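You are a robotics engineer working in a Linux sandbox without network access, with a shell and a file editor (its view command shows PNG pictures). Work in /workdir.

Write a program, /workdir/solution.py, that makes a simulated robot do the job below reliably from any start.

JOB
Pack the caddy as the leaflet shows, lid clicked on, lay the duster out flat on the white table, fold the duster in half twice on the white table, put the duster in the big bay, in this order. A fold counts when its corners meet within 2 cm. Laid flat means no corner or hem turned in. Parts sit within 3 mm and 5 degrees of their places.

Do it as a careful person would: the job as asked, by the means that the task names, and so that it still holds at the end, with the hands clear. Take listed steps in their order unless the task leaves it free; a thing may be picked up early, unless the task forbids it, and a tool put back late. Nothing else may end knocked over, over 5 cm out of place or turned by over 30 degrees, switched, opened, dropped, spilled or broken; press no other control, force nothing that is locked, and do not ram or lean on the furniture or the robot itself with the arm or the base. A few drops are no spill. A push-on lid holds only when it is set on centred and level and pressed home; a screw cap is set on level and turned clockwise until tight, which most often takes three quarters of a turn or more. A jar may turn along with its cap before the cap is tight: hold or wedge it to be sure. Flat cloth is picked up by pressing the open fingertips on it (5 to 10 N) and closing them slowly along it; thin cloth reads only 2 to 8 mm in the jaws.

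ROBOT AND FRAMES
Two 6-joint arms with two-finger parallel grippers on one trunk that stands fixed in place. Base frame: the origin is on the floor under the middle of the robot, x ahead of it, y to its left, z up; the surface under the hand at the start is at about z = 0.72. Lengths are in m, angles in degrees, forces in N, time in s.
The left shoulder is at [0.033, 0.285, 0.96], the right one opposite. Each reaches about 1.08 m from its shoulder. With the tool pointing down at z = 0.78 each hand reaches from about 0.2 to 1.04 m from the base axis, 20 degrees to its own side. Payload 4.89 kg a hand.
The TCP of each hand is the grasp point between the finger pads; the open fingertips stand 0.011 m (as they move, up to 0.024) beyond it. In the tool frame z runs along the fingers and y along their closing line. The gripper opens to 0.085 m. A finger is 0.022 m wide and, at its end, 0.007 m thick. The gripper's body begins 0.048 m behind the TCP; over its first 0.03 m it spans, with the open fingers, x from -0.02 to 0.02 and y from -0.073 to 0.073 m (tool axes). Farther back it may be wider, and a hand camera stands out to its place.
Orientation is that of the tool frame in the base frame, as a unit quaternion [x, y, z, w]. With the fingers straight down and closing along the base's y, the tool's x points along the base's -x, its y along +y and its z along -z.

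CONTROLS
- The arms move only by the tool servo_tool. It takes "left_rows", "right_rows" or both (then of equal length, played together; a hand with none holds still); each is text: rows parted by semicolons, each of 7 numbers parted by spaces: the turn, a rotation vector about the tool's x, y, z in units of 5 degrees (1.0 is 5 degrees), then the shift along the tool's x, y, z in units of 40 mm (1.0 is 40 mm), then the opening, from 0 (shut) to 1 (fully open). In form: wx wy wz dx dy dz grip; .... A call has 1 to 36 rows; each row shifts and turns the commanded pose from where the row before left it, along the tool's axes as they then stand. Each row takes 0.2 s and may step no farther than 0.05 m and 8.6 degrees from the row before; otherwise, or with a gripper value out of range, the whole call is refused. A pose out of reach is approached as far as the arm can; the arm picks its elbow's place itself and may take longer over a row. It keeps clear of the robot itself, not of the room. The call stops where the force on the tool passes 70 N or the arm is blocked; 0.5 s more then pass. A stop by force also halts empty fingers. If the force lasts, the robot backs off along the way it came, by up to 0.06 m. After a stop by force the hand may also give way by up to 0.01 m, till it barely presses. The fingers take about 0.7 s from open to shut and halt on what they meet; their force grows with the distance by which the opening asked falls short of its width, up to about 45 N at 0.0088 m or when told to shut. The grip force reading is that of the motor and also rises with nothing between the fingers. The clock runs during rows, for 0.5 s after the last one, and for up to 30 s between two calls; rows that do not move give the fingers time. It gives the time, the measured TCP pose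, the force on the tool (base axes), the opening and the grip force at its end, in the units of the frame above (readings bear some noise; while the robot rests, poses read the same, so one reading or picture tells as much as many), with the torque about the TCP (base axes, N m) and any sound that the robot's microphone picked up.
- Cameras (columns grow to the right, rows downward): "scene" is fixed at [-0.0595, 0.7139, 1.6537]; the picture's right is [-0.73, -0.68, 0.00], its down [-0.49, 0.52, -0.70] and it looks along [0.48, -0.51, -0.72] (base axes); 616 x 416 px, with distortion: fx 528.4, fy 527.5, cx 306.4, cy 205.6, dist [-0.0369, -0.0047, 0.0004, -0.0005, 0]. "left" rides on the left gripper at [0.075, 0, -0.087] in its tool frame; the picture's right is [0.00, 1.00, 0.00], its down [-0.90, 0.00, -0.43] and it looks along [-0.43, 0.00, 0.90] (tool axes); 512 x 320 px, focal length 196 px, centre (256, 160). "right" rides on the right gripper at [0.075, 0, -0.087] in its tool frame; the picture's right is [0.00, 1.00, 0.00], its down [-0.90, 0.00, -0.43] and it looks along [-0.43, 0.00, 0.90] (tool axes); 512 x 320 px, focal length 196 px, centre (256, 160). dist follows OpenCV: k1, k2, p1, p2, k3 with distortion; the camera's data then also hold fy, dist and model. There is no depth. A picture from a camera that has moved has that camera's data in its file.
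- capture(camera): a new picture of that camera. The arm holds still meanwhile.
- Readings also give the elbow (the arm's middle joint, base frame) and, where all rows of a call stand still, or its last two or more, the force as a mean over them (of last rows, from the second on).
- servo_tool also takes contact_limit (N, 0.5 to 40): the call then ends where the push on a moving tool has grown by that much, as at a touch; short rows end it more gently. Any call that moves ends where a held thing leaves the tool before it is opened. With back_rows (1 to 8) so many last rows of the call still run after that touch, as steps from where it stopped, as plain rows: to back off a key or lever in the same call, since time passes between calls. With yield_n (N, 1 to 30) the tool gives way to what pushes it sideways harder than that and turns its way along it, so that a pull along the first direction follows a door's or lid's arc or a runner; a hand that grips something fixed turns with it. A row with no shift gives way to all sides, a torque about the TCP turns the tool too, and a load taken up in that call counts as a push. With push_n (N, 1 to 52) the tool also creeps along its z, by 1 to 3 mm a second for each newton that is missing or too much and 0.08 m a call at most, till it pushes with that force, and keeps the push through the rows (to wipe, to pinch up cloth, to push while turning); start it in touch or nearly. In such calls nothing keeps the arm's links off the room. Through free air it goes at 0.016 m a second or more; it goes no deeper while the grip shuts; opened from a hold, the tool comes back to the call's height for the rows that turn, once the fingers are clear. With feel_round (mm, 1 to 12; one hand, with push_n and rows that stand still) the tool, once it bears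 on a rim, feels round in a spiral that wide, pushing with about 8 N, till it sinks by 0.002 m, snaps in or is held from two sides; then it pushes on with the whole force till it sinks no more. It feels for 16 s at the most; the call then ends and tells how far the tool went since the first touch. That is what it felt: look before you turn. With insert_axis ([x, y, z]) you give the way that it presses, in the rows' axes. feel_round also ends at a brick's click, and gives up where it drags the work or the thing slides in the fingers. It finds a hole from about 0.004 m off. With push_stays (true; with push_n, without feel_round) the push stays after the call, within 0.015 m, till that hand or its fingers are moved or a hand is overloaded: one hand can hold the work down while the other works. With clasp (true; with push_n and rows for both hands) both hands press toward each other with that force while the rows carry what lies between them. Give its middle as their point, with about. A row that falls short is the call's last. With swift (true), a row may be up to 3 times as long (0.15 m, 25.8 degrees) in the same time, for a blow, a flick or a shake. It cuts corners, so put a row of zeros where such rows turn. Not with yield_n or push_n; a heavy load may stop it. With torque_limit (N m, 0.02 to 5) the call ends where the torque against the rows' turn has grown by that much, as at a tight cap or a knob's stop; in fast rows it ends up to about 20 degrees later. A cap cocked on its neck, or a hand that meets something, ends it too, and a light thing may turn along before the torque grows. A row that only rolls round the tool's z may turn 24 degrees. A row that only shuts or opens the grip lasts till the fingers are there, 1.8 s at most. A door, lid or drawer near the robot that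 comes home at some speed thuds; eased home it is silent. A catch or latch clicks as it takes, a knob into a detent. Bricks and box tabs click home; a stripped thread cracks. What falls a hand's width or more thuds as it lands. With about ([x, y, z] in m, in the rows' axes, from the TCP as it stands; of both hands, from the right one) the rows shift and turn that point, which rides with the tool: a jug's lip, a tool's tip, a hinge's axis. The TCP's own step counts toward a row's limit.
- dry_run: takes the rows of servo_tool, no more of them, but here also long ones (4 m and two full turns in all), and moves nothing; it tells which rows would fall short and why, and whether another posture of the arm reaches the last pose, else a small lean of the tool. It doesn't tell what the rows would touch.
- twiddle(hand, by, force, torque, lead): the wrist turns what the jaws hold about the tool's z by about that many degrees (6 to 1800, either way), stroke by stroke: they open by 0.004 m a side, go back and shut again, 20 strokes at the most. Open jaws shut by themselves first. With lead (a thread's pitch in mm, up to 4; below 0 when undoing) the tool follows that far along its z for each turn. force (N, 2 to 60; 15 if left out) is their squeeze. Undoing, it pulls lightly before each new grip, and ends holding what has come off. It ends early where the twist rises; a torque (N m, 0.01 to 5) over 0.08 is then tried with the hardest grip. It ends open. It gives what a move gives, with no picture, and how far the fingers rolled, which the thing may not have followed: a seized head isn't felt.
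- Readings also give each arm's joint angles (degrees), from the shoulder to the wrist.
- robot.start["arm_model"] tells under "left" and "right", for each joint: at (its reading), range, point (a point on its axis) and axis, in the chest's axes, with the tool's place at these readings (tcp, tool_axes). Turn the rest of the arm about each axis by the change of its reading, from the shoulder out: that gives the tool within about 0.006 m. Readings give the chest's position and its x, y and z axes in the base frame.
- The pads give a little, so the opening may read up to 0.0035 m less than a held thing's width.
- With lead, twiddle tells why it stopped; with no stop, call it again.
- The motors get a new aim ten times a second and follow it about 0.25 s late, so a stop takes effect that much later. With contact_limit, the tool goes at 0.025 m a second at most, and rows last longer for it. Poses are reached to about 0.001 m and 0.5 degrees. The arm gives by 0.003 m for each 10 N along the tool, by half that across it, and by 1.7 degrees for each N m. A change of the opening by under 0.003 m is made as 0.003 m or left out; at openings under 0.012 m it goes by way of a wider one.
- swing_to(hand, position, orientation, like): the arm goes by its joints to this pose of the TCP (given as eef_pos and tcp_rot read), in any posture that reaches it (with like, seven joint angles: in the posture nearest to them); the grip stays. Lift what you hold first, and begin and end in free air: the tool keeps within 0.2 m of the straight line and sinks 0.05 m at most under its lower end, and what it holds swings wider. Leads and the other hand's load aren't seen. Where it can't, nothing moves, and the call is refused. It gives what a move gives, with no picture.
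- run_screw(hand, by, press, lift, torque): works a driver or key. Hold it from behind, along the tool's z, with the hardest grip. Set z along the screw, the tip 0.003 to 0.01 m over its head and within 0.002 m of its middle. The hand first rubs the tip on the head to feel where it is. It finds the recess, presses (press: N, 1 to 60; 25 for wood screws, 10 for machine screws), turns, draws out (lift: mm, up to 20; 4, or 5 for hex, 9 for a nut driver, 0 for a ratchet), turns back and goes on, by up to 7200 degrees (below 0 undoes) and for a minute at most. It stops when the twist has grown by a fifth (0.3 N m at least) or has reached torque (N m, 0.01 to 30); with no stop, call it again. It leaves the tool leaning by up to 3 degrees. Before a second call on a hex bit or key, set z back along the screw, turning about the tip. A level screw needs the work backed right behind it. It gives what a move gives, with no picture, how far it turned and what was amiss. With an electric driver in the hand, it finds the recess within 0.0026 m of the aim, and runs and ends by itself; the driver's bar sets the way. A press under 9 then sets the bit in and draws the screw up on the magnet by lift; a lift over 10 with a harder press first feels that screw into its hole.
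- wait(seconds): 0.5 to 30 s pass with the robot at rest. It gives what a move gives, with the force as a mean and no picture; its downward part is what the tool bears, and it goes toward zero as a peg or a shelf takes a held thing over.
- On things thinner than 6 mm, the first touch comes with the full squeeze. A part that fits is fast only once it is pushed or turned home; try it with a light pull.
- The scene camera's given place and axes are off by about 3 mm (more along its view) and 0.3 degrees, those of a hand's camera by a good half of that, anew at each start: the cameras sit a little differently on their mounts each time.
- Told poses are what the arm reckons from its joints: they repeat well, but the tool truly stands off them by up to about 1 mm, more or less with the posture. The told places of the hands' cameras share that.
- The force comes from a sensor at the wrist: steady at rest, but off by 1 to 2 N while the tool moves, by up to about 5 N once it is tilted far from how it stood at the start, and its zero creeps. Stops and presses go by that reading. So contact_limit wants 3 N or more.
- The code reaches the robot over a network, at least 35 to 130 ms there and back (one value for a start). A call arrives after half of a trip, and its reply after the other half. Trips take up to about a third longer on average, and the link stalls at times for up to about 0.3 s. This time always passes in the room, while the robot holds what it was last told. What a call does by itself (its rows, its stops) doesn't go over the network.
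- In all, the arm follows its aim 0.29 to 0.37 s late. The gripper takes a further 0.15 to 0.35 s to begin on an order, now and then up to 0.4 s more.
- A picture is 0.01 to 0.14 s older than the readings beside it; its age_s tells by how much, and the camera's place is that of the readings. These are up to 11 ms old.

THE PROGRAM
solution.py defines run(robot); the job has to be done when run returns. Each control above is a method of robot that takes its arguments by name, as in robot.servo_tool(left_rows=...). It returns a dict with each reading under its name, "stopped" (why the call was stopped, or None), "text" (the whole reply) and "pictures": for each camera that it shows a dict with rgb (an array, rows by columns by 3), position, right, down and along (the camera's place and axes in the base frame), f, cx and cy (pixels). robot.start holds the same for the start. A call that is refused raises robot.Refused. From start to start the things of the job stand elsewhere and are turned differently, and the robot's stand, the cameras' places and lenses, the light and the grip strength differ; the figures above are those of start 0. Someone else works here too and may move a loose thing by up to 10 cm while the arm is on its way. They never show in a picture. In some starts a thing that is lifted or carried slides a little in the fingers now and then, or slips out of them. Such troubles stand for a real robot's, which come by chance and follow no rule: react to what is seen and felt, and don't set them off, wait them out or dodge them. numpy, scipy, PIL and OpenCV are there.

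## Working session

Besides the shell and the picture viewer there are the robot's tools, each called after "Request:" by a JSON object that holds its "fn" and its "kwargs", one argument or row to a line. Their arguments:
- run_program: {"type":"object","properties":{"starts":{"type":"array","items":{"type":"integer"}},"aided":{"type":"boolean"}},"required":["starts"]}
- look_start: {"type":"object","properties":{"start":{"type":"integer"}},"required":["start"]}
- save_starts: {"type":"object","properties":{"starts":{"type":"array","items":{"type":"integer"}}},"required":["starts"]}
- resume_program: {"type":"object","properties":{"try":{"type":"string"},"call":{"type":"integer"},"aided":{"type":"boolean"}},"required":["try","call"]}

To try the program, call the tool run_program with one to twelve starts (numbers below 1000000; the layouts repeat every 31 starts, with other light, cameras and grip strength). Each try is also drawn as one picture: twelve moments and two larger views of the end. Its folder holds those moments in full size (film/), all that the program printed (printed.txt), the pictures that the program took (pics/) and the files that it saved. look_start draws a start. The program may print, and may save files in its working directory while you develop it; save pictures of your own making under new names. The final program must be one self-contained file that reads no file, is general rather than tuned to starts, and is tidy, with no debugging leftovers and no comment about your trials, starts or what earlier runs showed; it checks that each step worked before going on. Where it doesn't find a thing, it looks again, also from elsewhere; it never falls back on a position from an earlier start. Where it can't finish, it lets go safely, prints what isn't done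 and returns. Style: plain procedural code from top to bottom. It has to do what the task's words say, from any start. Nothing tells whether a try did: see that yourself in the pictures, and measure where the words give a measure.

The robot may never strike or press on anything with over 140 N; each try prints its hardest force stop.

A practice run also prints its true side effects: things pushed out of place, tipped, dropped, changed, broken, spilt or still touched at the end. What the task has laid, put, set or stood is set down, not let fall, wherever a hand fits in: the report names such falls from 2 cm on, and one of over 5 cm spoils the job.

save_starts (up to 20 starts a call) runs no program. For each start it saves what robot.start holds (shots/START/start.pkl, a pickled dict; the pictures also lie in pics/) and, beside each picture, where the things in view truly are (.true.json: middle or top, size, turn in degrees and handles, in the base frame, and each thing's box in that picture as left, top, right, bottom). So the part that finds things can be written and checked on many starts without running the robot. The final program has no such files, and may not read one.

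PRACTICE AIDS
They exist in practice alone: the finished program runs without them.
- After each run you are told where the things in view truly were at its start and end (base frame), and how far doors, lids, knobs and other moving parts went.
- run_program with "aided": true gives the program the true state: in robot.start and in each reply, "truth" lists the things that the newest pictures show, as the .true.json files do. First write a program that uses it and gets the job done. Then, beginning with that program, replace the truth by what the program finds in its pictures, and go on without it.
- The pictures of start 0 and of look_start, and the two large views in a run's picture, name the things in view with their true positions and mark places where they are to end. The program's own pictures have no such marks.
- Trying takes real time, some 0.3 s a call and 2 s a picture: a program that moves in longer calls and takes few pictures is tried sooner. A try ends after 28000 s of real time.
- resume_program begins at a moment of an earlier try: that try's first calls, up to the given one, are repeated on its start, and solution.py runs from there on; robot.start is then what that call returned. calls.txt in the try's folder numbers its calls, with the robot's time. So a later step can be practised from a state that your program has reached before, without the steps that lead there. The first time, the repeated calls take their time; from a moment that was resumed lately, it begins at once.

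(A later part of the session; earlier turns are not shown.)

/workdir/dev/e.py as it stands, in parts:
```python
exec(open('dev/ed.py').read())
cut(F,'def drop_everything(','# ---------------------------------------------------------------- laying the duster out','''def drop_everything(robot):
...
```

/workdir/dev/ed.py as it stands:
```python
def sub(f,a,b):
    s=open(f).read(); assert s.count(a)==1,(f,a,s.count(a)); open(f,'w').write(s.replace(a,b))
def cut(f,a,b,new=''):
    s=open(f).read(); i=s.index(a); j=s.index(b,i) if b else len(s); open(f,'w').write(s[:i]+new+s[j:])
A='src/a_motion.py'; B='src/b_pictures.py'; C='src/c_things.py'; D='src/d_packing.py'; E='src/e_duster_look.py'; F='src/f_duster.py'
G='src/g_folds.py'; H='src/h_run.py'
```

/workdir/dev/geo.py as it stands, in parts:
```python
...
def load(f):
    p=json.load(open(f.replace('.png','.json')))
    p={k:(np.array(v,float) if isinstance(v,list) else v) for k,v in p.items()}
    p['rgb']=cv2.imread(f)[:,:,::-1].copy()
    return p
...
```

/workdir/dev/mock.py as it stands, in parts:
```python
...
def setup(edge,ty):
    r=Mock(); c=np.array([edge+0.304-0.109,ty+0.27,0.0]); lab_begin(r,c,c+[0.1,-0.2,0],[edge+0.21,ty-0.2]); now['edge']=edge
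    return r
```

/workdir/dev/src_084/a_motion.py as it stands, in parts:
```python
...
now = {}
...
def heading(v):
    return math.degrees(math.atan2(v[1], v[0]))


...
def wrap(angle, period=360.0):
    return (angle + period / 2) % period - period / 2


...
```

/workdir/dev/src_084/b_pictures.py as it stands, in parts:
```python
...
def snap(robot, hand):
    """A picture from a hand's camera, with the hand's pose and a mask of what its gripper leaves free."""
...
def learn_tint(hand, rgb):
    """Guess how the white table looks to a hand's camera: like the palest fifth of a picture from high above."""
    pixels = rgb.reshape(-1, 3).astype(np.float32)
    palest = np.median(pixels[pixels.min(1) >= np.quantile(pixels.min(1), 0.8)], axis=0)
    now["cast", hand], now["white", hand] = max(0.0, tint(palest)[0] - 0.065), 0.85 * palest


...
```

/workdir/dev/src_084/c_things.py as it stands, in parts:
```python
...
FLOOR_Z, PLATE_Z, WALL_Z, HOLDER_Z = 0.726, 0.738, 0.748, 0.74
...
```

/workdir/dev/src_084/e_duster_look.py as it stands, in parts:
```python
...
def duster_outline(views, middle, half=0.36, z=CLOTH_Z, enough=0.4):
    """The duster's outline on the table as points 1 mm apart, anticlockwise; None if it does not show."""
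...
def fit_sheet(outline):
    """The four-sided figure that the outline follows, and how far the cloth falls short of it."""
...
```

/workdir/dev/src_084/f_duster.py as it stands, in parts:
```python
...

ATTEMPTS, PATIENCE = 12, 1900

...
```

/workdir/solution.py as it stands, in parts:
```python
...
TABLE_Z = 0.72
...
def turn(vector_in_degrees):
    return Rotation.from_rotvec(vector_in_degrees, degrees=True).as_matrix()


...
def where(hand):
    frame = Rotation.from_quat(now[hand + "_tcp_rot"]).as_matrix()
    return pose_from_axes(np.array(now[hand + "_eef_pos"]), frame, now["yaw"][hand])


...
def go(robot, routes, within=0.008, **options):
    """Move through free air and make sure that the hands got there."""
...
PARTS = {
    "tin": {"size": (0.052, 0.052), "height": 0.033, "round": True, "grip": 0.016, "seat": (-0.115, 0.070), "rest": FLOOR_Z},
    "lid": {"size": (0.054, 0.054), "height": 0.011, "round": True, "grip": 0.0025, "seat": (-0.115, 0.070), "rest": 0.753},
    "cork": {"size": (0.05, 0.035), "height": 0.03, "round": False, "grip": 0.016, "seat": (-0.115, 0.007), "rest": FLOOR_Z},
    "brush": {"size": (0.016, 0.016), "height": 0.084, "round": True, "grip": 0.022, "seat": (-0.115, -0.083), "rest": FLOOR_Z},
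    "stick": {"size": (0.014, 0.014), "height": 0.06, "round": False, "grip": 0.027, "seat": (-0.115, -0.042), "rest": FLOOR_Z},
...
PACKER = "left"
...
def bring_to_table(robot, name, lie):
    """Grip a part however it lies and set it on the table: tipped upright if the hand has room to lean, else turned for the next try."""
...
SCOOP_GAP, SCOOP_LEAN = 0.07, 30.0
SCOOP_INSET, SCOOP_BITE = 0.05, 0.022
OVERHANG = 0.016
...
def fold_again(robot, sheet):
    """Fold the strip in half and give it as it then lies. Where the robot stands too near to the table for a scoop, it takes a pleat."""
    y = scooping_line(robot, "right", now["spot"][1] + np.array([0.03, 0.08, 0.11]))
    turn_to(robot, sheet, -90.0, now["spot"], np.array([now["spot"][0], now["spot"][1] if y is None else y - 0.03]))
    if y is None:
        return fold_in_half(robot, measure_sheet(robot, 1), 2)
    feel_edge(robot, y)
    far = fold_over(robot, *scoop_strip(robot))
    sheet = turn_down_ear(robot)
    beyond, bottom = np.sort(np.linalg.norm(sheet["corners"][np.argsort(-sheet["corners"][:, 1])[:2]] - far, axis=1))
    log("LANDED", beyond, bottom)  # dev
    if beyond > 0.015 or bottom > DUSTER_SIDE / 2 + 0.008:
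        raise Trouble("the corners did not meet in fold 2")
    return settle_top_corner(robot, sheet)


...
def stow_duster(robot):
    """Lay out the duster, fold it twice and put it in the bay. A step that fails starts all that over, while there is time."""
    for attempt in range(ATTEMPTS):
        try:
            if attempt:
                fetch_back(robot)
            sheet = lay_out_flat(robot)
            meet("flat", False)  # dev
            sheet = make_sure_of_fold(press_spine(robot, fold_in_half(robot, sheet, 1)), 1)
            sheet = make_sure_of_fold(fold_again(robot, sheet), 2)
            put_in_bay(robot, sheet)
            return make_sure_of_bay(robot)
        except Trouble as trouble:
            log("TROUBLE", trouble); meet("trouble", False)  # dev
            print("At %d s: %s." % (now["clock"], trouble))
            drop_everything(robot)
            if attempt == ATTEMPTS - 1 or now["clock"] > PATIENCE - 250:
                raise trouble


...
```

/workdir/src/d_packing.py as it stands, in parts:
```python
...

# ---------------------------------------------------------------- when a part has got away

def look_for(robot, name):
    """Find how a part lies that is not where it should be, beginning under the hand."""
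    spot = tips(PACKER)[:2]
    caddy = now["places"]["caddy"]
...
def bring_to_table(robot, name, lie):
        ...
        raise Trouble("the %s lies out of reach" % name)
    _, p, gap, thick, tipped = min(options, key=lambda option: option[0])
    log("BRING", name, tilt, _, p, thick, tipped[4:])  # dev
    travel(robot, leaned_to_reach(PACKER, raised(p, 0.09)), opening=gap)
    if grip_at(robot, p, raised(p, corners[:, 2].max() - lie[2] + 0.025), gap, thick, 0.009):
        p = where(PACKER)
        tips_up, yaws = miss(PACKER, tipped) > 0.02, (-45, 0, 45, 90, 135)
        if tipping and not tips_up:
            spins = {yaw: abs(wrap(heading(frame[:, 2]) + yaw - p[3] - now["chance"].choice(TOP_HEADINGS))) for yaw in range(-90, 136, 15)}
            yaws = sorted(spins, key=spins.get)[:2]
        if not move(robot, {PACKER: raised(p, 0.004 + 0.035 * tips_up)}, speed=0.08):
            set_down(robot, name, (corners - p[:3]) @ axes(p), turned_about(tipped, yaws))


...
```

```bash
cd /workdir; cat > dev/t4.py <<'EOF'
from mock import *
import json, glob
from PIL import Image
CAD={1000:(0.658,0.36),1001:(0.56,0.258),1002:(0.559,0.26),1003:(0.558,0.259),1005:(0.508,0.21),1006:(0.608,0.21),1007:(0.608,0.26),1008:(0.707,0.257),1009:(0.708,0.306),1010:(0.659,0.26),1011:(0.758,0.31)}
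W=Image.new('RGB',(4*400,3*330))
for n,(s,c) in enumerate(CAD.items()):
    d='/workdir/runs/084_start%d/pics/'%s
    f=sorted(glob.glob(d+'*_left.png'))[-1]
    j=json.load(open(f[:-3]+'json'))
    if n==0: print(j)
    r=setup(0.4,0.0); learn_tint('left',np.array(Image.open(d+'000_left.png').convert('RGB')))
    v={k:(np.array(x) if isinstance(x,list) else x) for k,x in j.items()}; v['rgb']=np.array(Image.open(f).convert('RGB'))
    r.capture=lambda camera:{'pictures':{camera:v}}
    view=snap(r,'left'); bay=np.array(c)+[0.036,0]
    o=duster_outline([view],bay,0.2,FLOOR_Z+0.01); sh=fit_sheet(o)
    print(s,np.round((sh['sides']-0.165)*1000,1),np.round(sh['corner gaps']*1000,1),np.round(sh['hem gaps']*1000,1),round(sh['area']/0.165**2,3),np.round(np.linalg.norm(sh['corners'][:2]-sh['corners'][2:],axis=1)*1000))
    W.paste(Image.fromarray(v['rgb']).crop((166,80,346,228)).resize((400,330),Image.LANCZOS),(n%4*400,n//4*330))
W.save('m.png')
EOF
cd dev; python3 t4.py
```

```text
{'position': [0.6948, 0.4237, 1.0201], 'right': [1.0, 0.0017, -0.0049], 'down': [0.0038, -0.8864, 0.4629], 'along': [-0.0036, -0.4629, -0.8864], 'f': 195.7, 'cx': 256.0, 'cy': 160.0, 'age_s': 0.017}
1000 [9.5 1.8 6.7 0.1] [3.3 4.4 1.8 1.9] [2.3 0.7 1.3 0.9] 1.056 [241. 238.]
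1001 [ 6.4  1.9 -0.5 -1.9] [5.5 4.1 3.  2.5] [1.4 1.7 1.7 1.2] 1.016 [236. 235.]
1002 [ 0.9  0.1  8.4 10.2] [7.4 1.  5.5 6.7] [1.4 1.9 0.9 1.4] 1.053 [247. 233.]
1003 [6.9 6.6 4.7 1.5] [5.  1.8 3.4 1.3] [1.1 1.4 0.8 0.7] 1.058 [245. 236.]
1005 [ 6.1  4.6 -2.9 -3.3] [4.8 5.1 2.1 3. ] [1.4 1.2 1.2 2.1] 1.011 [233. 237.]
1006 [  4.7  12.8   0.2 -11.7] [4.7 4.9 5.9 0.4] [0.9 1.7 4.3 1.6] 1.007 [245. 225.]
1007 [ 1.4  1.3  2.  -2.7] [1.8 3.6 2.1 5.1] [0.9 0.9 1.6 1.9] 1.004 [230. 238.]
1008 [4.1 2.8 6.7 1.6] [4.3 3.7 3.5 4.7] [1.1 0.9 0.9 1.2] 1.042 [240. 238.]
1009 [1.2 3.7 1.4 1.2] [4.8 0.3 4.9 0.6] [1.  0.9 0.6 1.1] 1.022 [242. 230.]
1010 [4.4 9.5 2.8 8.5] [3.1 3.6 7.1 0.2] [2.4 1.1 0.9 1.3] 1.076 [244. 240.]
1011 [ 3.3  4.7 -8.4 -4.1] [6.5 0.5 6.4 6.2] [1.4 0.9 4.4 3.2] 0.976 [240. 223.]
```

View /workdir/dev/m.png

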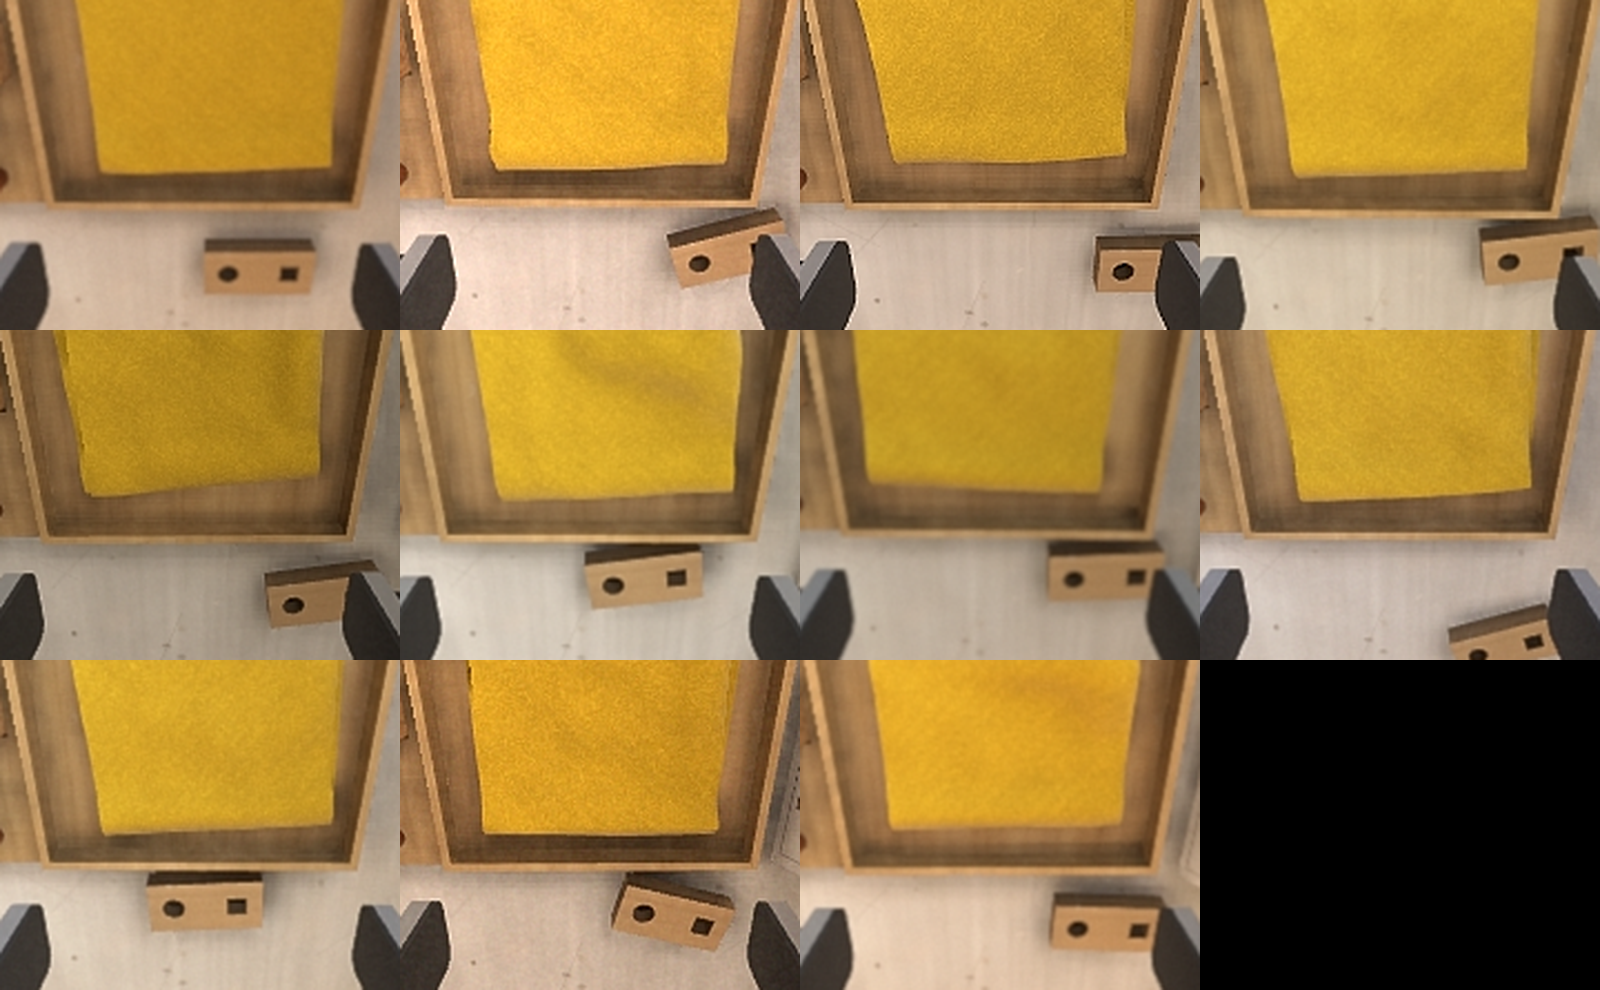

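```bash
cd /workdir; python3 - <<'EOF'
exec(open('dev/ed.py').read())
sub(D,'''            spins = {yaw: abs(wrap(heading(frame[:, 2]) + yaw - p[3] - now["chance"].choice(TOP_HEADINGS))) for yaw in range(-90, 136, 15)}
            yaws = sorted(spins, key=spins.get)[:2]
''','''            yaws = sorted(range(-90, 136, 15), key=lambda yaw: abs(wrap(heading(frame[:, 2]) + yaw - p[3] - EASY_TO_TIP)))[:2]
''')
sub(D,'''# ---------------------------------------------------------------- when a part has got away
''','''# ---------------------------------------------------------------- when a part has got away

EASY_TO_TIP = 30.0  # the heading of a lying part's top that leaves the hand most room to lean

''')
EOF
for d in runs/082_* runs/083_*; do echo $d; grep -E "^LANDED|^CHECK 2|MEET fold2|^FAR|SAY smooth|MEET bay|SAY edge" $d/log.txt | grep -v "^FAR" | cut -c1-150; done | head -190
```

```text
runs/082_start470
SAY smooth (770 -102 5) (773 -101 4) (766 -100 1) (763 -100 1) top 0.734 spread 10 567.2
LANDED 0.0072 0.1691
CHECK 2 [0.0013, 0.0045, 0.0046, 0.0117] [0.0007, 0.002, 0.004, 0.0023] [0.0013, 0.001, 0.0015, 0.0006]
MEET fold2 [3, 3, 6, 8, 8, 10] z[5, 4, 1, 1] 0.27 0.734
runs/082_start474
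SAY smooth (673 -67 1) (669 -69 2) (672 -67 7) (662 -68 13) top 0.745 spread 16 931.2
LANDED 0.0052 0.1664
CHECK 2 [0.0018, 0.0042, 0.0049, 0.0075] [0.0024, 0.0008, 0.0045, 0.0026] [0.0019, 0.0018, 0.001, 0.0007]
MEET fold2 [5, 6, 6, 12, 13, 16] z[1, 2, 7, 13] 0.27 0.745
SAY edge   (342 -99 0) (345 -100 2) (342 -100 7) (351 -107 13) top 0.742 spread 18 961.0
SAY edge   (334 -89 -3) (337 -91 1) (334 -90 7) (342 -98 13) top 0.742 spread 20 996.9
MEET bay [3, 4, 7, 13, 14, 14] z[7, 8, 11, 17] 0.27 0.751
runs/082_start475
SAY smooth (669 -70 1) (670 -66 9) (676 -62 1) (667 -64 1) top 0.738 spread 11 663.9
LANDED 0.006 0.1665
CHECK 2 [0.0019, 0.005, 0.0051, 0.008] [0.0007, 0.0042, 0.0036, 0.0008] [0.0019, 0.0015, 0.0014, 0.0006]
MEET fold2 [6, 9, 9, 9, 11, 11] z[1, 9, 1, 1] 0.27 0.738
SAY edge   (345 -103 -1) (342 -107 9) (336 -106 -2) (343 -109 -1) top 0.738 spread 13 689.5
SAY edge   (340 -92 -3) (336 -96 9) (331 -95 -5) (338 -98 -2) top 0.737 spread 15 721.9
MEET bay [6, 6, 7, 8, 10, 11] z[7, 14, 7, 7] 0.26 0.744
runs/082_start477
SAY smooth (683 87 1) (688 88 3) (697 89 1) (682 88 1) top 0.74 spread 15 591.9
LANDED 0.011 0.1628
CHECK 2 [0.0049, 0.0055, 0.0064, 0.01] [0.0014, 0.0035, 0.0031, 0.0011] [0.0015, 0.0018, 0.0017, 0.0006]
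MEET fold2 [1, 5, 6, 9, 14, 15] z[1, 3, 1, 1] 0.26 0.74
SAY smooth (678 101 1) (690 106 5) (687 104 9) (677 96 0) top 0.738 spread 17 996.2
LANDED 0.011 0.1673
CHECK 2 [0.0071, 0.0077, 0.0091, 0.011] [0.002, 0.0013, 0.007, 0.0034] [0.0006, 0.0021, 0.0013, 0.0019]
MEET fold2 [5, 5, 12, 14, 16, 17] z[1, 5, 9, 0] 0.26 0.738
runs/082_start478
SAY smooth (621 -72 1) (612 -73 20) (622 -68 2) (616 -70 2) top 0.74 spread 21 1146.9
LANDED 0.0038 0.1678
CHECK 2 [0.0038, 0.004, 0.0047, 0.005] [0.0017, 0.0024, 0.0038, 0.0017] [0.0019, 0.0013, 0.0017, 0.0006]
MEET fold2 [4, 5, 6, 19, 21, 21] z[1, 20, 2, 2] 0.27 0.74
SAY edge   (288 -149 1) (295 -156 20) (284 -152 2) (290 -154 2) top 0.74 spread 21 1178.5
MEET bay [3, 4, 6, 17, 18, 18] z[7, 23, 7, 7] 0.26 0.743
runs/082_start479
SAY smooth (720 -90 2) (718 -86 1) (716 -89 1) (709 -99 22) top 0.742 spread 26 888.8
LANDED 0.0053 0.1625
CHECK 2 [-0.0021, -0.0005, 0.0029, 0.0038] [0.0022, 0.0017, 0.0015, 0.0056] [0.0006, 0.0018, 0.0008, 0.0014]
MEET fold2 [4, 4, 5, 24, 25, 26] z[2, 1, 1, 22] 0.25 0.742
SAY edge   (388 -154 2) (387 -157 1) (390 -156 -2) (403 -154 23) top 0.743 spread 28 918.4
MEET bay [1, 3, 4, 21, 22, 23] z[8, 7, 7, 26] 0.25 0.746
runs/082_start480
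SAY smooth (721 -55 1) (716 -51 2) (721 -54 9) (712 -52 9) top 0.743 spread 12 978.5
LANDED 0.0033 0.1608
CHECK 2 [-0.0033, -0.0023, -0.0005, 0.0039] [0.0028, 0.0016, 0.0019, 0.0028] [0.0014, 0.0008, 0.0023, 0.0007]
MEET fold2 [6, 8, 8, 9, 9, 12] z[1, 2, 9, 9] 0.27 0.743
SAY edge   (385 -100 -2) (386 -108 1) (384 -104 8) (391 -111 9) top 0.744 spread 17 1007.7
MEET bay [7, 7, 8, 8, 9, 13] z[7, 8, 14, 16] 0.25 0.749
runs/082_start482
SAY smooth (728 15 1) (727 16 1) (735 10 14) (736 15 14) top 0.736 spread 16 1073.0
LANDED 0.0087 0.1639
CHECK 2 [0.0005, 0.0031, 0.0052, 0.0084] [0.0014, 0.0012, 0.0019, 0.0019] [0.0014, 0.0009, 0.0008, 0.0007]
MEET fold2 [1, 5, 15, 16, 16, 16] z[1, 1, 14, 14] 0.27 0.736
SAY edge   (494 -55 -1) (495 -56 -5) (492 -49 14) (488 -51 14) top 0.736 spread 21 1106.0
SAY edge   (488 -46 -2) (490 -47 -6) (486 -39 13) (483 -41 13) top 0.736 spread 21 1139.6
MEET bay [1, 2, 14, 14, 14, 15] z[7, 7, 17, 16] 0.25 0.743
runs/082_start483
SAY smooth (747 -59 10) (744 -58 1) (742 -61 2) (751 -58 2) top 0.734 spread 10 538.5
LANDED 0.0058 0.1662
CHECK 2 [0.0016, 0.0036, 0.007, 0.0073] [0.0026, 0.0013, 0.0022, 0.0022] [0.0007, 0.0017, 0.0008, 0.0011]
MEET fold2 [4, 7, 9, 9, 10, 10] z[10, 1, 2, 2] 0.26 0.734
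SAY edge   (440 -100 11) (444 -100 -8) (443 -100 1) (435 -98 1) top 0.734 spread 19 571.5
SAY edge   (434 -92 9) (439 -93 -11) (438 -93 -2) (430 -90 -2) top 0.734 spread 21 601.8
MEET bay [1, 5, 7, 8, 10, 11] z[13, 7, 7, 9] 0.26 0.743
runs/082_start484
SAY smooth (791 2 1) (790 3 1) (791 1 8) (793 -2 8) top 0.753 spread 9 707.9
LANDED 0.019 0.1552
SAY smooth (775 -6 23) (776 -24 4) (784 -2 1) (783 -1 1) top 0.743 spread 26 1317.0
LANDED 0.0048 0.1716
runs/082_start485
SAY smooth (736 29 11) (737 28 6) (736 29 2) (739 30 1) top 0.734 spread 10 538.3
LANDED 0.0026 0.1636
CHECK 2 [-0.0011, 0.0019, 0.0021, 0.0055] [0.0011, 0.0023, 0.0003, 0.0025] [0.0013, 0.001, 0.0016, 0.0006]
MEET fold2 [3, 4, 5, 6, 9, 10] z[11, 6, 2, 1] 0.25 0.734
SAY edge   (486 -3 10) (487 -1 5) (487 -1 0) (486 0 -10) top 0.733 spread 20 572.5
MEET bay [1, 5, 5, 6, 11, 11] z[17, 12, 7, 7] 0.26 0.742
SAY smooth (730 23 9) (739 28 3) (732 29 2) (732 27 1) top 0.733 spread 12 1470.7
LANDED 0.0105 0.1637
CHECK 2 [0.0005, 0.002, 0.0051, 0.0105] [0.0016, 0.0024, 0.0037, 0.0033] [0.0011, 0.001, 0.0012, 0.0008]
MEET fold2 [2, 7, 7, 9, 9, 12] z[9, 3, 2, 1] 0.27 0.733
runs/082_start486
SAY smooth (742 -11 1) (739 -12 2) (741 -9 2) (730 -8 10) top 0.736 spread 15 587.8
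LANDED 0.0042 0.168
CHECK 2 [-0.001, 0.002, 0.0024, 0.0036] [0.0022, 0.0013, 0.0041, 0.0007] [0.0014, 0.0007, 0.0015, 0.0005]
MEET fold2 [2, 3, 4, 13, 14, 15] z[1, 2, 2, 10] 0.27 0.736
SAY edge   (485 -49 -3) (488 -50 1) (485 -52 1) (492 -62 10) top 0.734 spread 20 624.2
MEET bay [1, 5, 6, 11, 14, 14] z[7, 7, 7, 14] 0.26 0.74
SAY smooth (729 -23 18) (737 -15 6) (737 -19 2) (740 -18 1) top 0.738 spread 21 1226.8
LANDED 0.0064 0.1702
runs/083_start496
CHECK 2 [-0.0071, 0.0027, 0.0066, 0.0099] [0.003, 0.0074, 0.0035, 0.0026] [0.0008, 0.0014, 0.0015, 0.004]
MEET fold2 [9, 9, 9, 13, 13, 15] z[6, 9, 1, 4] 0.25 0.747
MEET bay [9, 11, 13, 23, 30, 34] z[14, 15, 7, 16] 0.27 0.759
CHECK 2 [0.0014, 0.005, 0.0134, 0.0222] [0.0023, 0.0017, 0.0312, 0.002] [0.0014, 0.0049, 0.0094, 0.0039]
MEET fold2 [4, 14, 15, 45, 47, 56] z[1, 11, 1, 9] 0.27 0.743
runs/083_start500
SAY smooth (737 13 13) (730 15 14) (733 19 1) (724 22 1) top 0.735 spread 20 714.7
LANDED 0.0081 0.1616
CHECK 2 [-0.0017, 0.0007, 0.0031, 0.0058] [0.002, 0.0014, 0.0065, 0.0019] [0.0009, 0.0015, 0.0018, 0.0005]
MEET fold2 [7, 9, 14, 14, 16, 20] z[13, 14, 1, 1] 0.27 0.735
SAY edge   (491 2 12) (497 -4 15) (492 -4 0) (497 -12 0) top 0.735 spread 19 743.0
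MEET bay [6, 8, 11, 13, 14, 14] z[15, 20, 7, 7] 0.27 0.74
SAY smooth (728 21 1) (734 20 1) (727 21 15) (730 19 1) top 0.735 spread 16 1232.8
LANDED 0.008 0.1621
CHECK 2 [-0.0009, 0.0032, 0.0042, 0.0055] [0.0026, 0.0008, 0.0018, 0.0048] [0.0007, 0.0017, 0.0011, 0.0008]
MEET fold2 [2, 4, 5, 11, 12, 12] z[1, 1, 11, 1] 0.27 0.735
SAY edge   (493 -6 -1) (490 -3 -1) (489 -10 11) (493 -4 -1) top 0.735 spread 14 1300.6
runs/083_start507
SAY smooth (673 -46 1) (671 -46 9) (675 -46 6) (668 -45 1) top 0.735 spread 9 1005.5
LANDED 0.0037 0.1648
CHECK 2 [-0.0003, 0.0012, 0.0012, 0.0049] [0.0009, 0.001, 0.0033, 0.0014] [0.0018, 0.0011, 0.0015, 0.0008]
MEET fold2 [5, 5, 5, 8, 9, 9] z[1, 9, 6, 1] 0.27 0.735
SAY edge   (340 -100 -1) (341 -104 10) (338 -101 5) (343 -105 0) top 0.735 spread 12 1041.8
SAY edge   (336 -92 -5) (335 -96 7) (333 -93 2) (338 -97 -3) top 0.735 spread 13 1076.0
MEET bay [5, 6, 7, 8, 8, 11] z[7, 14, 12, 7] 0.27 0.741
runs/083_start518
SAY smooth (750 -30 11) (746 -28 9) (746 -28 1) (743 -28 1) top 0.755 spread 12 622.2
LANDED 0.0072 0.1642
CHECK 2 [0.0014, 0.0051, 0.0072, 0.0078] [0.0018, 0.0032, 0.0027, 0.0031] [0.0012, 0.0011, 0.0012, 0.0007]
MEET fold2 [3, 8, 8, 9, 12, 14] z[12, 10, 2, 1] 0.26 0.734
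SAY edge   (438 2 12) (439 -6 9) (439 -4 -1) (444 -6 -9) top 0.734 spread 23 691.1
SAY edge   (435 13 11) (435 6 8) (435 8 -2) (441 6 -10) top 0.734 spread 23 723.8
MEET bay [3, 5, 8, 10, 11, 13] z[16, 14, 8, 7] 0.27 0.742
SAY smooth (737 -31 9) (736 -29 1) (735 -29 2) (749 -32 10) top 0.755 spread 16 1275.2
LANDED 0.0147 0.1587
CHECK 2 [0.0007, 0.0056, 0.0081, 0.0099] [0.0017, 0.0006, 0.0021, 0.0022] [0.002, 0.0008, 0.0015, 0.0006]
MEET fold2 [2, 8, 16, 16, 16, 16] z[9, 1, 2, 10] 0.26 0.74
SAY edge   (442 0 9) (446 -11 -8) (444 -12 0) (435 -3 9) top 0.74 spread 22 1346.2
runs/083_start519
SAY smooth (728 -21 1) (727 -17 3) (737 -17 1) (727 -20 1) top 0.739 spread 10 760.8
LANDED 0.0123 0.1639
CHECK 2 [0.0009, 0.005, 0.0062, 0.0109] [0.0011, 0.0029, 0.0055, 0.0021] [0.0011, 0.0016, 0.0023, 0.0008]
MEET fold2 [1, 4, 5, 10, 10, 10] z[1, 3, 1, 1] 0.27 0.739
SAY edge   (498 -53 0) (497 -59 3) (488 -52 0) (498 -55 1) top 0.738 spread 12 790.0
SAY edge   (493 -44 0) (491 -49 2) (483 -42 -1) (493 -45 0) top 0.737 spread 11 825.0
MEET bay [3, 8, 9, 9, 10, 12] z[7, 8, 7, 7] 0.26 0.743
runs/083_start520
SAY smooth (771 -190 1) (765 -192 11) (779 -190 1) (766 -188 1) top 0.74 spread 17 575.6
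LANDED 0.0093 0.1649
CHECK 2 [0.0003, 0.0005, 0.0037, 0.0091] [0.0017, 0.0015, 0.0042, 0.0021] [0.0016, 0.0023, 0.0016, 0.0006]
MEET fold2 [5, 5, 7, 8, 9, 13] z[1, 4, 1, 1] 0.26 0.738
SAY edge   (490 -142 1) (488 -145 5) (484 -136 1) (492 -147 1) top 0.737 spread 14 645.1
MEET bay [4, 6, 8, 9, 11, 11] z[7, 14, 8, 7] 0.26 0.745
SAY smooth (787 -192 3) (792 -197 12) (788 -194 12) (786 -195 1) top 0.736 spread 13 1225.3
LANDED 0.0079 0.1662
CHECK 2 [0.0022, 0.0056, 0.0064, 0.0101] [0.0019, 0.0032, 0.0048, 0.0014] [0.0017, 0.0014, 0.0013, 0.0008]
MEET fold2 [4, 5, 9, 11, 11, 13] z[3, 12, 12, 1] 0.26 0.736
SAY edge   (488 -141 1) (488 -136 11) (489 -141 11) (495 -140 -8) top 0.735 spread 21 1266.7
MEET bay [4, 6, 11, 12, 13, 15] z[8, 18, 19, 7] 0.26 0.742
runs/083_start521
SAY smooth (672 -5 1) (671 -10 1) (667 -7 14) (672 -8 13) top 0.734 spread 14 929.5
LANDED 0.0027 0.1661
CHECK 2 [0.0031, 0.0042, 0.0046, 0.0049] [0.0011, 0.0025, 0.0028, 0.0034] [0.0012, 0.0006, 0.0015, 0.0006]
MEET fold2 [5, 5, 12, 12, 14, 14] z[1, 1, 14, 13] 0.25 0.734
SAY edge   (336 -1 0) (339 3 -1) (341 -4 14) (338 0 13) top 0.734 spread 17 965.5
MEET bay [2, 7, 10, 11, 13, 14] z[7, 7, 19, 16] 0.25 0.74
runs/083_start522
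SAY smooth (674 -69 6) (669 -71 14) (668 -71 1) (661 -70 5) top 0.735 spread 13 604.5
LANDED 0.0038 0.169
CHECK 2 [0.0044, 0.0054, 0.0062, 0.0088] [0.0008, 0.0036, 0.0011, 0.0017] [0.0011, 0.0009, 0.0012, 0.0006]
MEET fold2 [8, 8, 10, 12, 13, 13] z[6, 14, 1, 5] 0.26 0.735
SAY edge   (336 -100 6) (340 -103 14) (341 -102 -1) (346 -107 5) top 0.735 spread 15 641.6
SAY edge   (332 -88 5) (336 -91 13) (337 -90 -4) (341 -96 4) top 0.735 spread 17 675.4
MEET bay [4, 10, 25, 26, 27, 28] z[7, 16, 7, 7] 0.28 0.744
SAY smooth (669 -80 12) (669 -77 11) (669 -77 3) (665 -81 2) top 0.757 spread 11 1197.6
LANDED 0.0117 0.1616
CHECK 2 [0.0021, 0.0028, 0.0073, 0.008] [0.0031, 0.0014, 0.0067, 0.0037] [0.0014, 0.0012, 0.0013, 0.0009]
MEET fold2 [7, 8, 12, 17, 17, 18] z[6, 11, 3, 1] 0.26 0.737
SAY edge   (342 -91 6) (340 -106 10) (340 -106 3) (346 -106 1) top 0.737 spread 16 1300.6
runs/083_start523
SAY smooth (722 -93 1) (724 -98 8) (728 -93 2) (720 -94 2) top 0.735 spread 9 648.5
LANDED 0.006 0.1653
CHECK 2 [0.0017, 0.0049, 0.0056, 0.0074] [0.0016, 0.0019, 0.0022, 0.0018] [0.0009, 0.0009, 0.0012, 0.0007]
MEET fold2 [2, 6, 8, 8, 9, 9] z[1, 8, 2, 2] 0.26 0.735
SAY edge   (388 -157 -1) (390 -153 8) (384 -154 0) (390 -157 0) top 0.735 spread 10 684.4
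MEET bay [3, 11, 12, 15, 17, 19] z[7, 15, 7, 8] 0.28 0.743
runs/083_start524
SAY smooth (693 51 2) (697 48 1) (695 50 12) (692 49 1) top 0.736 spread 11 1076.3
LANDED 0.0081 0.1674
CHECK 2 [-0.0003, 0.0057, 0.0078, 0.0097] [0.0025, 0.001, 0.0049, 0.0033] [0.0006, 0.002, 0.0018, 0.0007]
MEET fold2 [3, 7, 8, 9, 9, 10] z[2, 1, 7, 1] 0.26 0.735
SAY edge   (442 38 0) (439 45 -2) (436 40 5) (446 39 -6) top 0.735 spread 15 1142.5
MEET bay [6, 6, 7, 10, 12, 15] z[8, 7, 13, 7] 0.26 0.744
runs/083_start525
runs/083_start526
SAY smooth (729 -39 2) (738 -40 1) (731 -42 3) (728 -41 1) top 0.736 spread 10 640.7
LANDED 0.0096 0.1669
```

```bash
cd /workdir; python3 - <<'EOF'
exec(open('dev/ed.py').read())
sub(G,"SCOOP_INSET, SCOOP_BITE = 0.05, 0.022","SCOOP_INSET, SCOOP_BITE = 0.05, 0.024")
sub(G,"if beyond > 0.015 or","if beyond > 0.0125 or")
sub(H,'''print("At %d s: %s." % (now["clock"], trouble))''','''print("Setback with the duster after %d s: %s." % (now["clock"], trouble))''')
EOF
grep -n SCOOP_BITE src/*.py | cut -c1-140; for d in runs/084_*; do echo $d $(stat -c %y $d/film.png | cut -c12-19) $(stat -c %y $d/solution.py | cut -c12-19) $(tail -1 $d/calls.txt); done; grep -n -B3 -A3 "^\(4[0-9][0-9]\|[0-9]*\) .*stop" runs/084_start1003/calls.txt | head -30
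cat > dev/t3.py <<'EOF'
from mock import *
G_=bring_to_table.__globals__
r=setup(0.463,0.14); c=now['places']['caddy']; now['places']['holder']=c+[0.15,-0.17,0]
for name,h in (('brush',180),('brush',170),('stick',180),('stick',0),('stick',-100),('cork',180),('tin',180)):
    r=setup(0.463,0.14); now['places']['holder']=c+[0.15,-0.17,0]; now['felt']=0.03
    G_['grip_at']=lambda robot,p,over,gap,thick,doubt:(go(robot,{PACKER:p},opening=thick),now.update(thick=thick),True)[2]
    G_['holds']=lambda:True
    R=turn([0,0,h])@turn([0,90,0]); lie=np.array([0.59,0.13,TABLE_Z+PARTS[name]['size'][1]/2,*Rotation.from_matrix(R).as_rotvec(degrees=True)])
    bring_to_table(r,name,lie); print(name,h,np.round(where(PACKER),2),len(r.bad))
EOF
cd dev; python3 t3.py
```

```text
src/g_folds.py:8:SCOOP_INSET, SCOOP_BITE = 0.05, 0.024
src/g_folds.py:181:    jutting = spun([SCOOP_BITE, near[1] - y], twist)
runs/084_start1000 00:00:00 23:39:18 342 740.8 s servo_tool
runs/084_start1001 00:00:00 23:40:14 318 671.5 s servo_tool
runs/084_start1002 00:00:00 23:39:18 448 937.8 s servo_tool
runs/084_start1003 00:00:00 23:40:13 590 1273.9 s servo_tool
runs/084_start1004 00:00:00 23:39:19 224 433.6 s servo_tool
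runs/084_start1005 00:00:00 23:40:11 379 759.5 s servo_tool
runs/084_start1006 00:00:00 23:39:20 751 1490.0 s servo_tool
runs/084_start1007 00:00:00 23:39:17 436 883.8 s servo_tool
runs/084_start1008 00:00:00 23:40:14 371 784.0 s servo_tool
runs/084_start1009 00:00:00 23:40:05 389 820.8 s servo_tool
runs/084_start1010 00:00:00 23:40:10 504 1040.5 s servo_tool
runs/084_start1011 00:00:00 23:39:17 308 613.7 s servo_tool
brush 180 [  0.59   0.13   0.84 -75.     0.     0.  ] 0
brush 170 [  0.59   0.13   0.84 -75.     0.     0.  ] 0
stick 180 [ 0.57  0.13  0.83  0.   40.5   0.  ] 0
stick 0 [ 0.57  0.13  0.83  0.   40.5   0.  ] 0
stick -100 [ 0.57  0.13  0.83  0.   40.5  -0.  ] 0
cork 180 [ 0.58  0.13  0.78  0.   40.5   0.  ] 0
tin 180 [  0.61   0.13   0.79   0.   -40.5    0.  ] 0
```

```bash
cd /workdir; sed -i 's/ATTEMPTS, PATIENCE = 12, 1900/ATTEMPTS, PATIENCE = 12, 2400/' src/f_duster.py; python3 dev/build.py final; python3 dev/names.py; diff dev/final_084.py solution.py; cp solution.py dev/final_085.py
```

```text
undefined {}
unused ['run']
1118a1119,1121
> EASY_TO_TIP = 30.0  # the heading of a lying part's top that leaves the hand most room to lean
> 
> 
1138c1141
<     """A part's axes as it lies, turned over if it is the same either way up, and its tilt.
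---
>     """A part's axes as it lies, and its tilt. One that is the same either way up has its top upward, or else ahead.
1144c1147
<     if name in ("cork", "stick") and frame[2, 2] < 0:
---
>     if name in ("cork", "stick") and frame[2, 2] + 0.2 * frame[0, 2] < 0:
1150c1153
<     """Grip a part however it lies and set it on the table, tipped upright if the hand has room to lean."""
---
>     """Grip a part however it lies and set it on the table: tipped upright if the hand has room to lean, else turned for the next try."""
1177,1178c1180,1184
<         if not move(robot, {PACKER: raised(p, 0.004 + 0.035 * (miss(PACKER, tipped) > 0.02))}, speed=0.08):
<             set_down(robot, name, (corners - p[:3]) @ axes(p), turned_about(tipped, (-45, 0, 45, 90, 135)))
---
>         tips_up, yaws = miss(PACKER, tipped) > 0.02, (-45, 0, 45, 90, 135)
>         if tipping and not tips_up:
>             yaws = sorted(range(-90, 136, 15), key=lambda yaw: abs(wrap(heading(frame[:, 2]) + yaw - p[3] - EASY_TO_TIP)))[:2]
>         if not move(robot, {PACKER: raised(p, 0.004 + 0.035 * tips_up)}, speed=0.08):
>             set_down(robot, name, (corners - p[:3]) @ axes(p), turned_about(tipped, yaws))
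1185c1191
<     for _ in range(6):
---
>     for _ in range(9):
1701c1707
< ATTEMPTS, PATIENCE = 12, 1900
---
> ATTEMPTS, PATIENCE = 12, 2400
2021c2027
< SCOOP_INSET, SCOOP_BITE = 0.05, 0.022
---
> SCOOP_INSET, SCOOP_BITE = 0.05, 0.024
2267c2273
<     if beyond > 0.015 or bottom > DUSTER_SIDE / 2 + 0.008:
---
>     if beyond > 0.0125 or bottom > DUSTER_SIDE / 2 + 0.008:
2419c2425
<             print("At %d s: %s." % (now["clock"], trouble))
---
>             print("Setback with the duster after %d s: %s." % (now["clock"], trouble))
```

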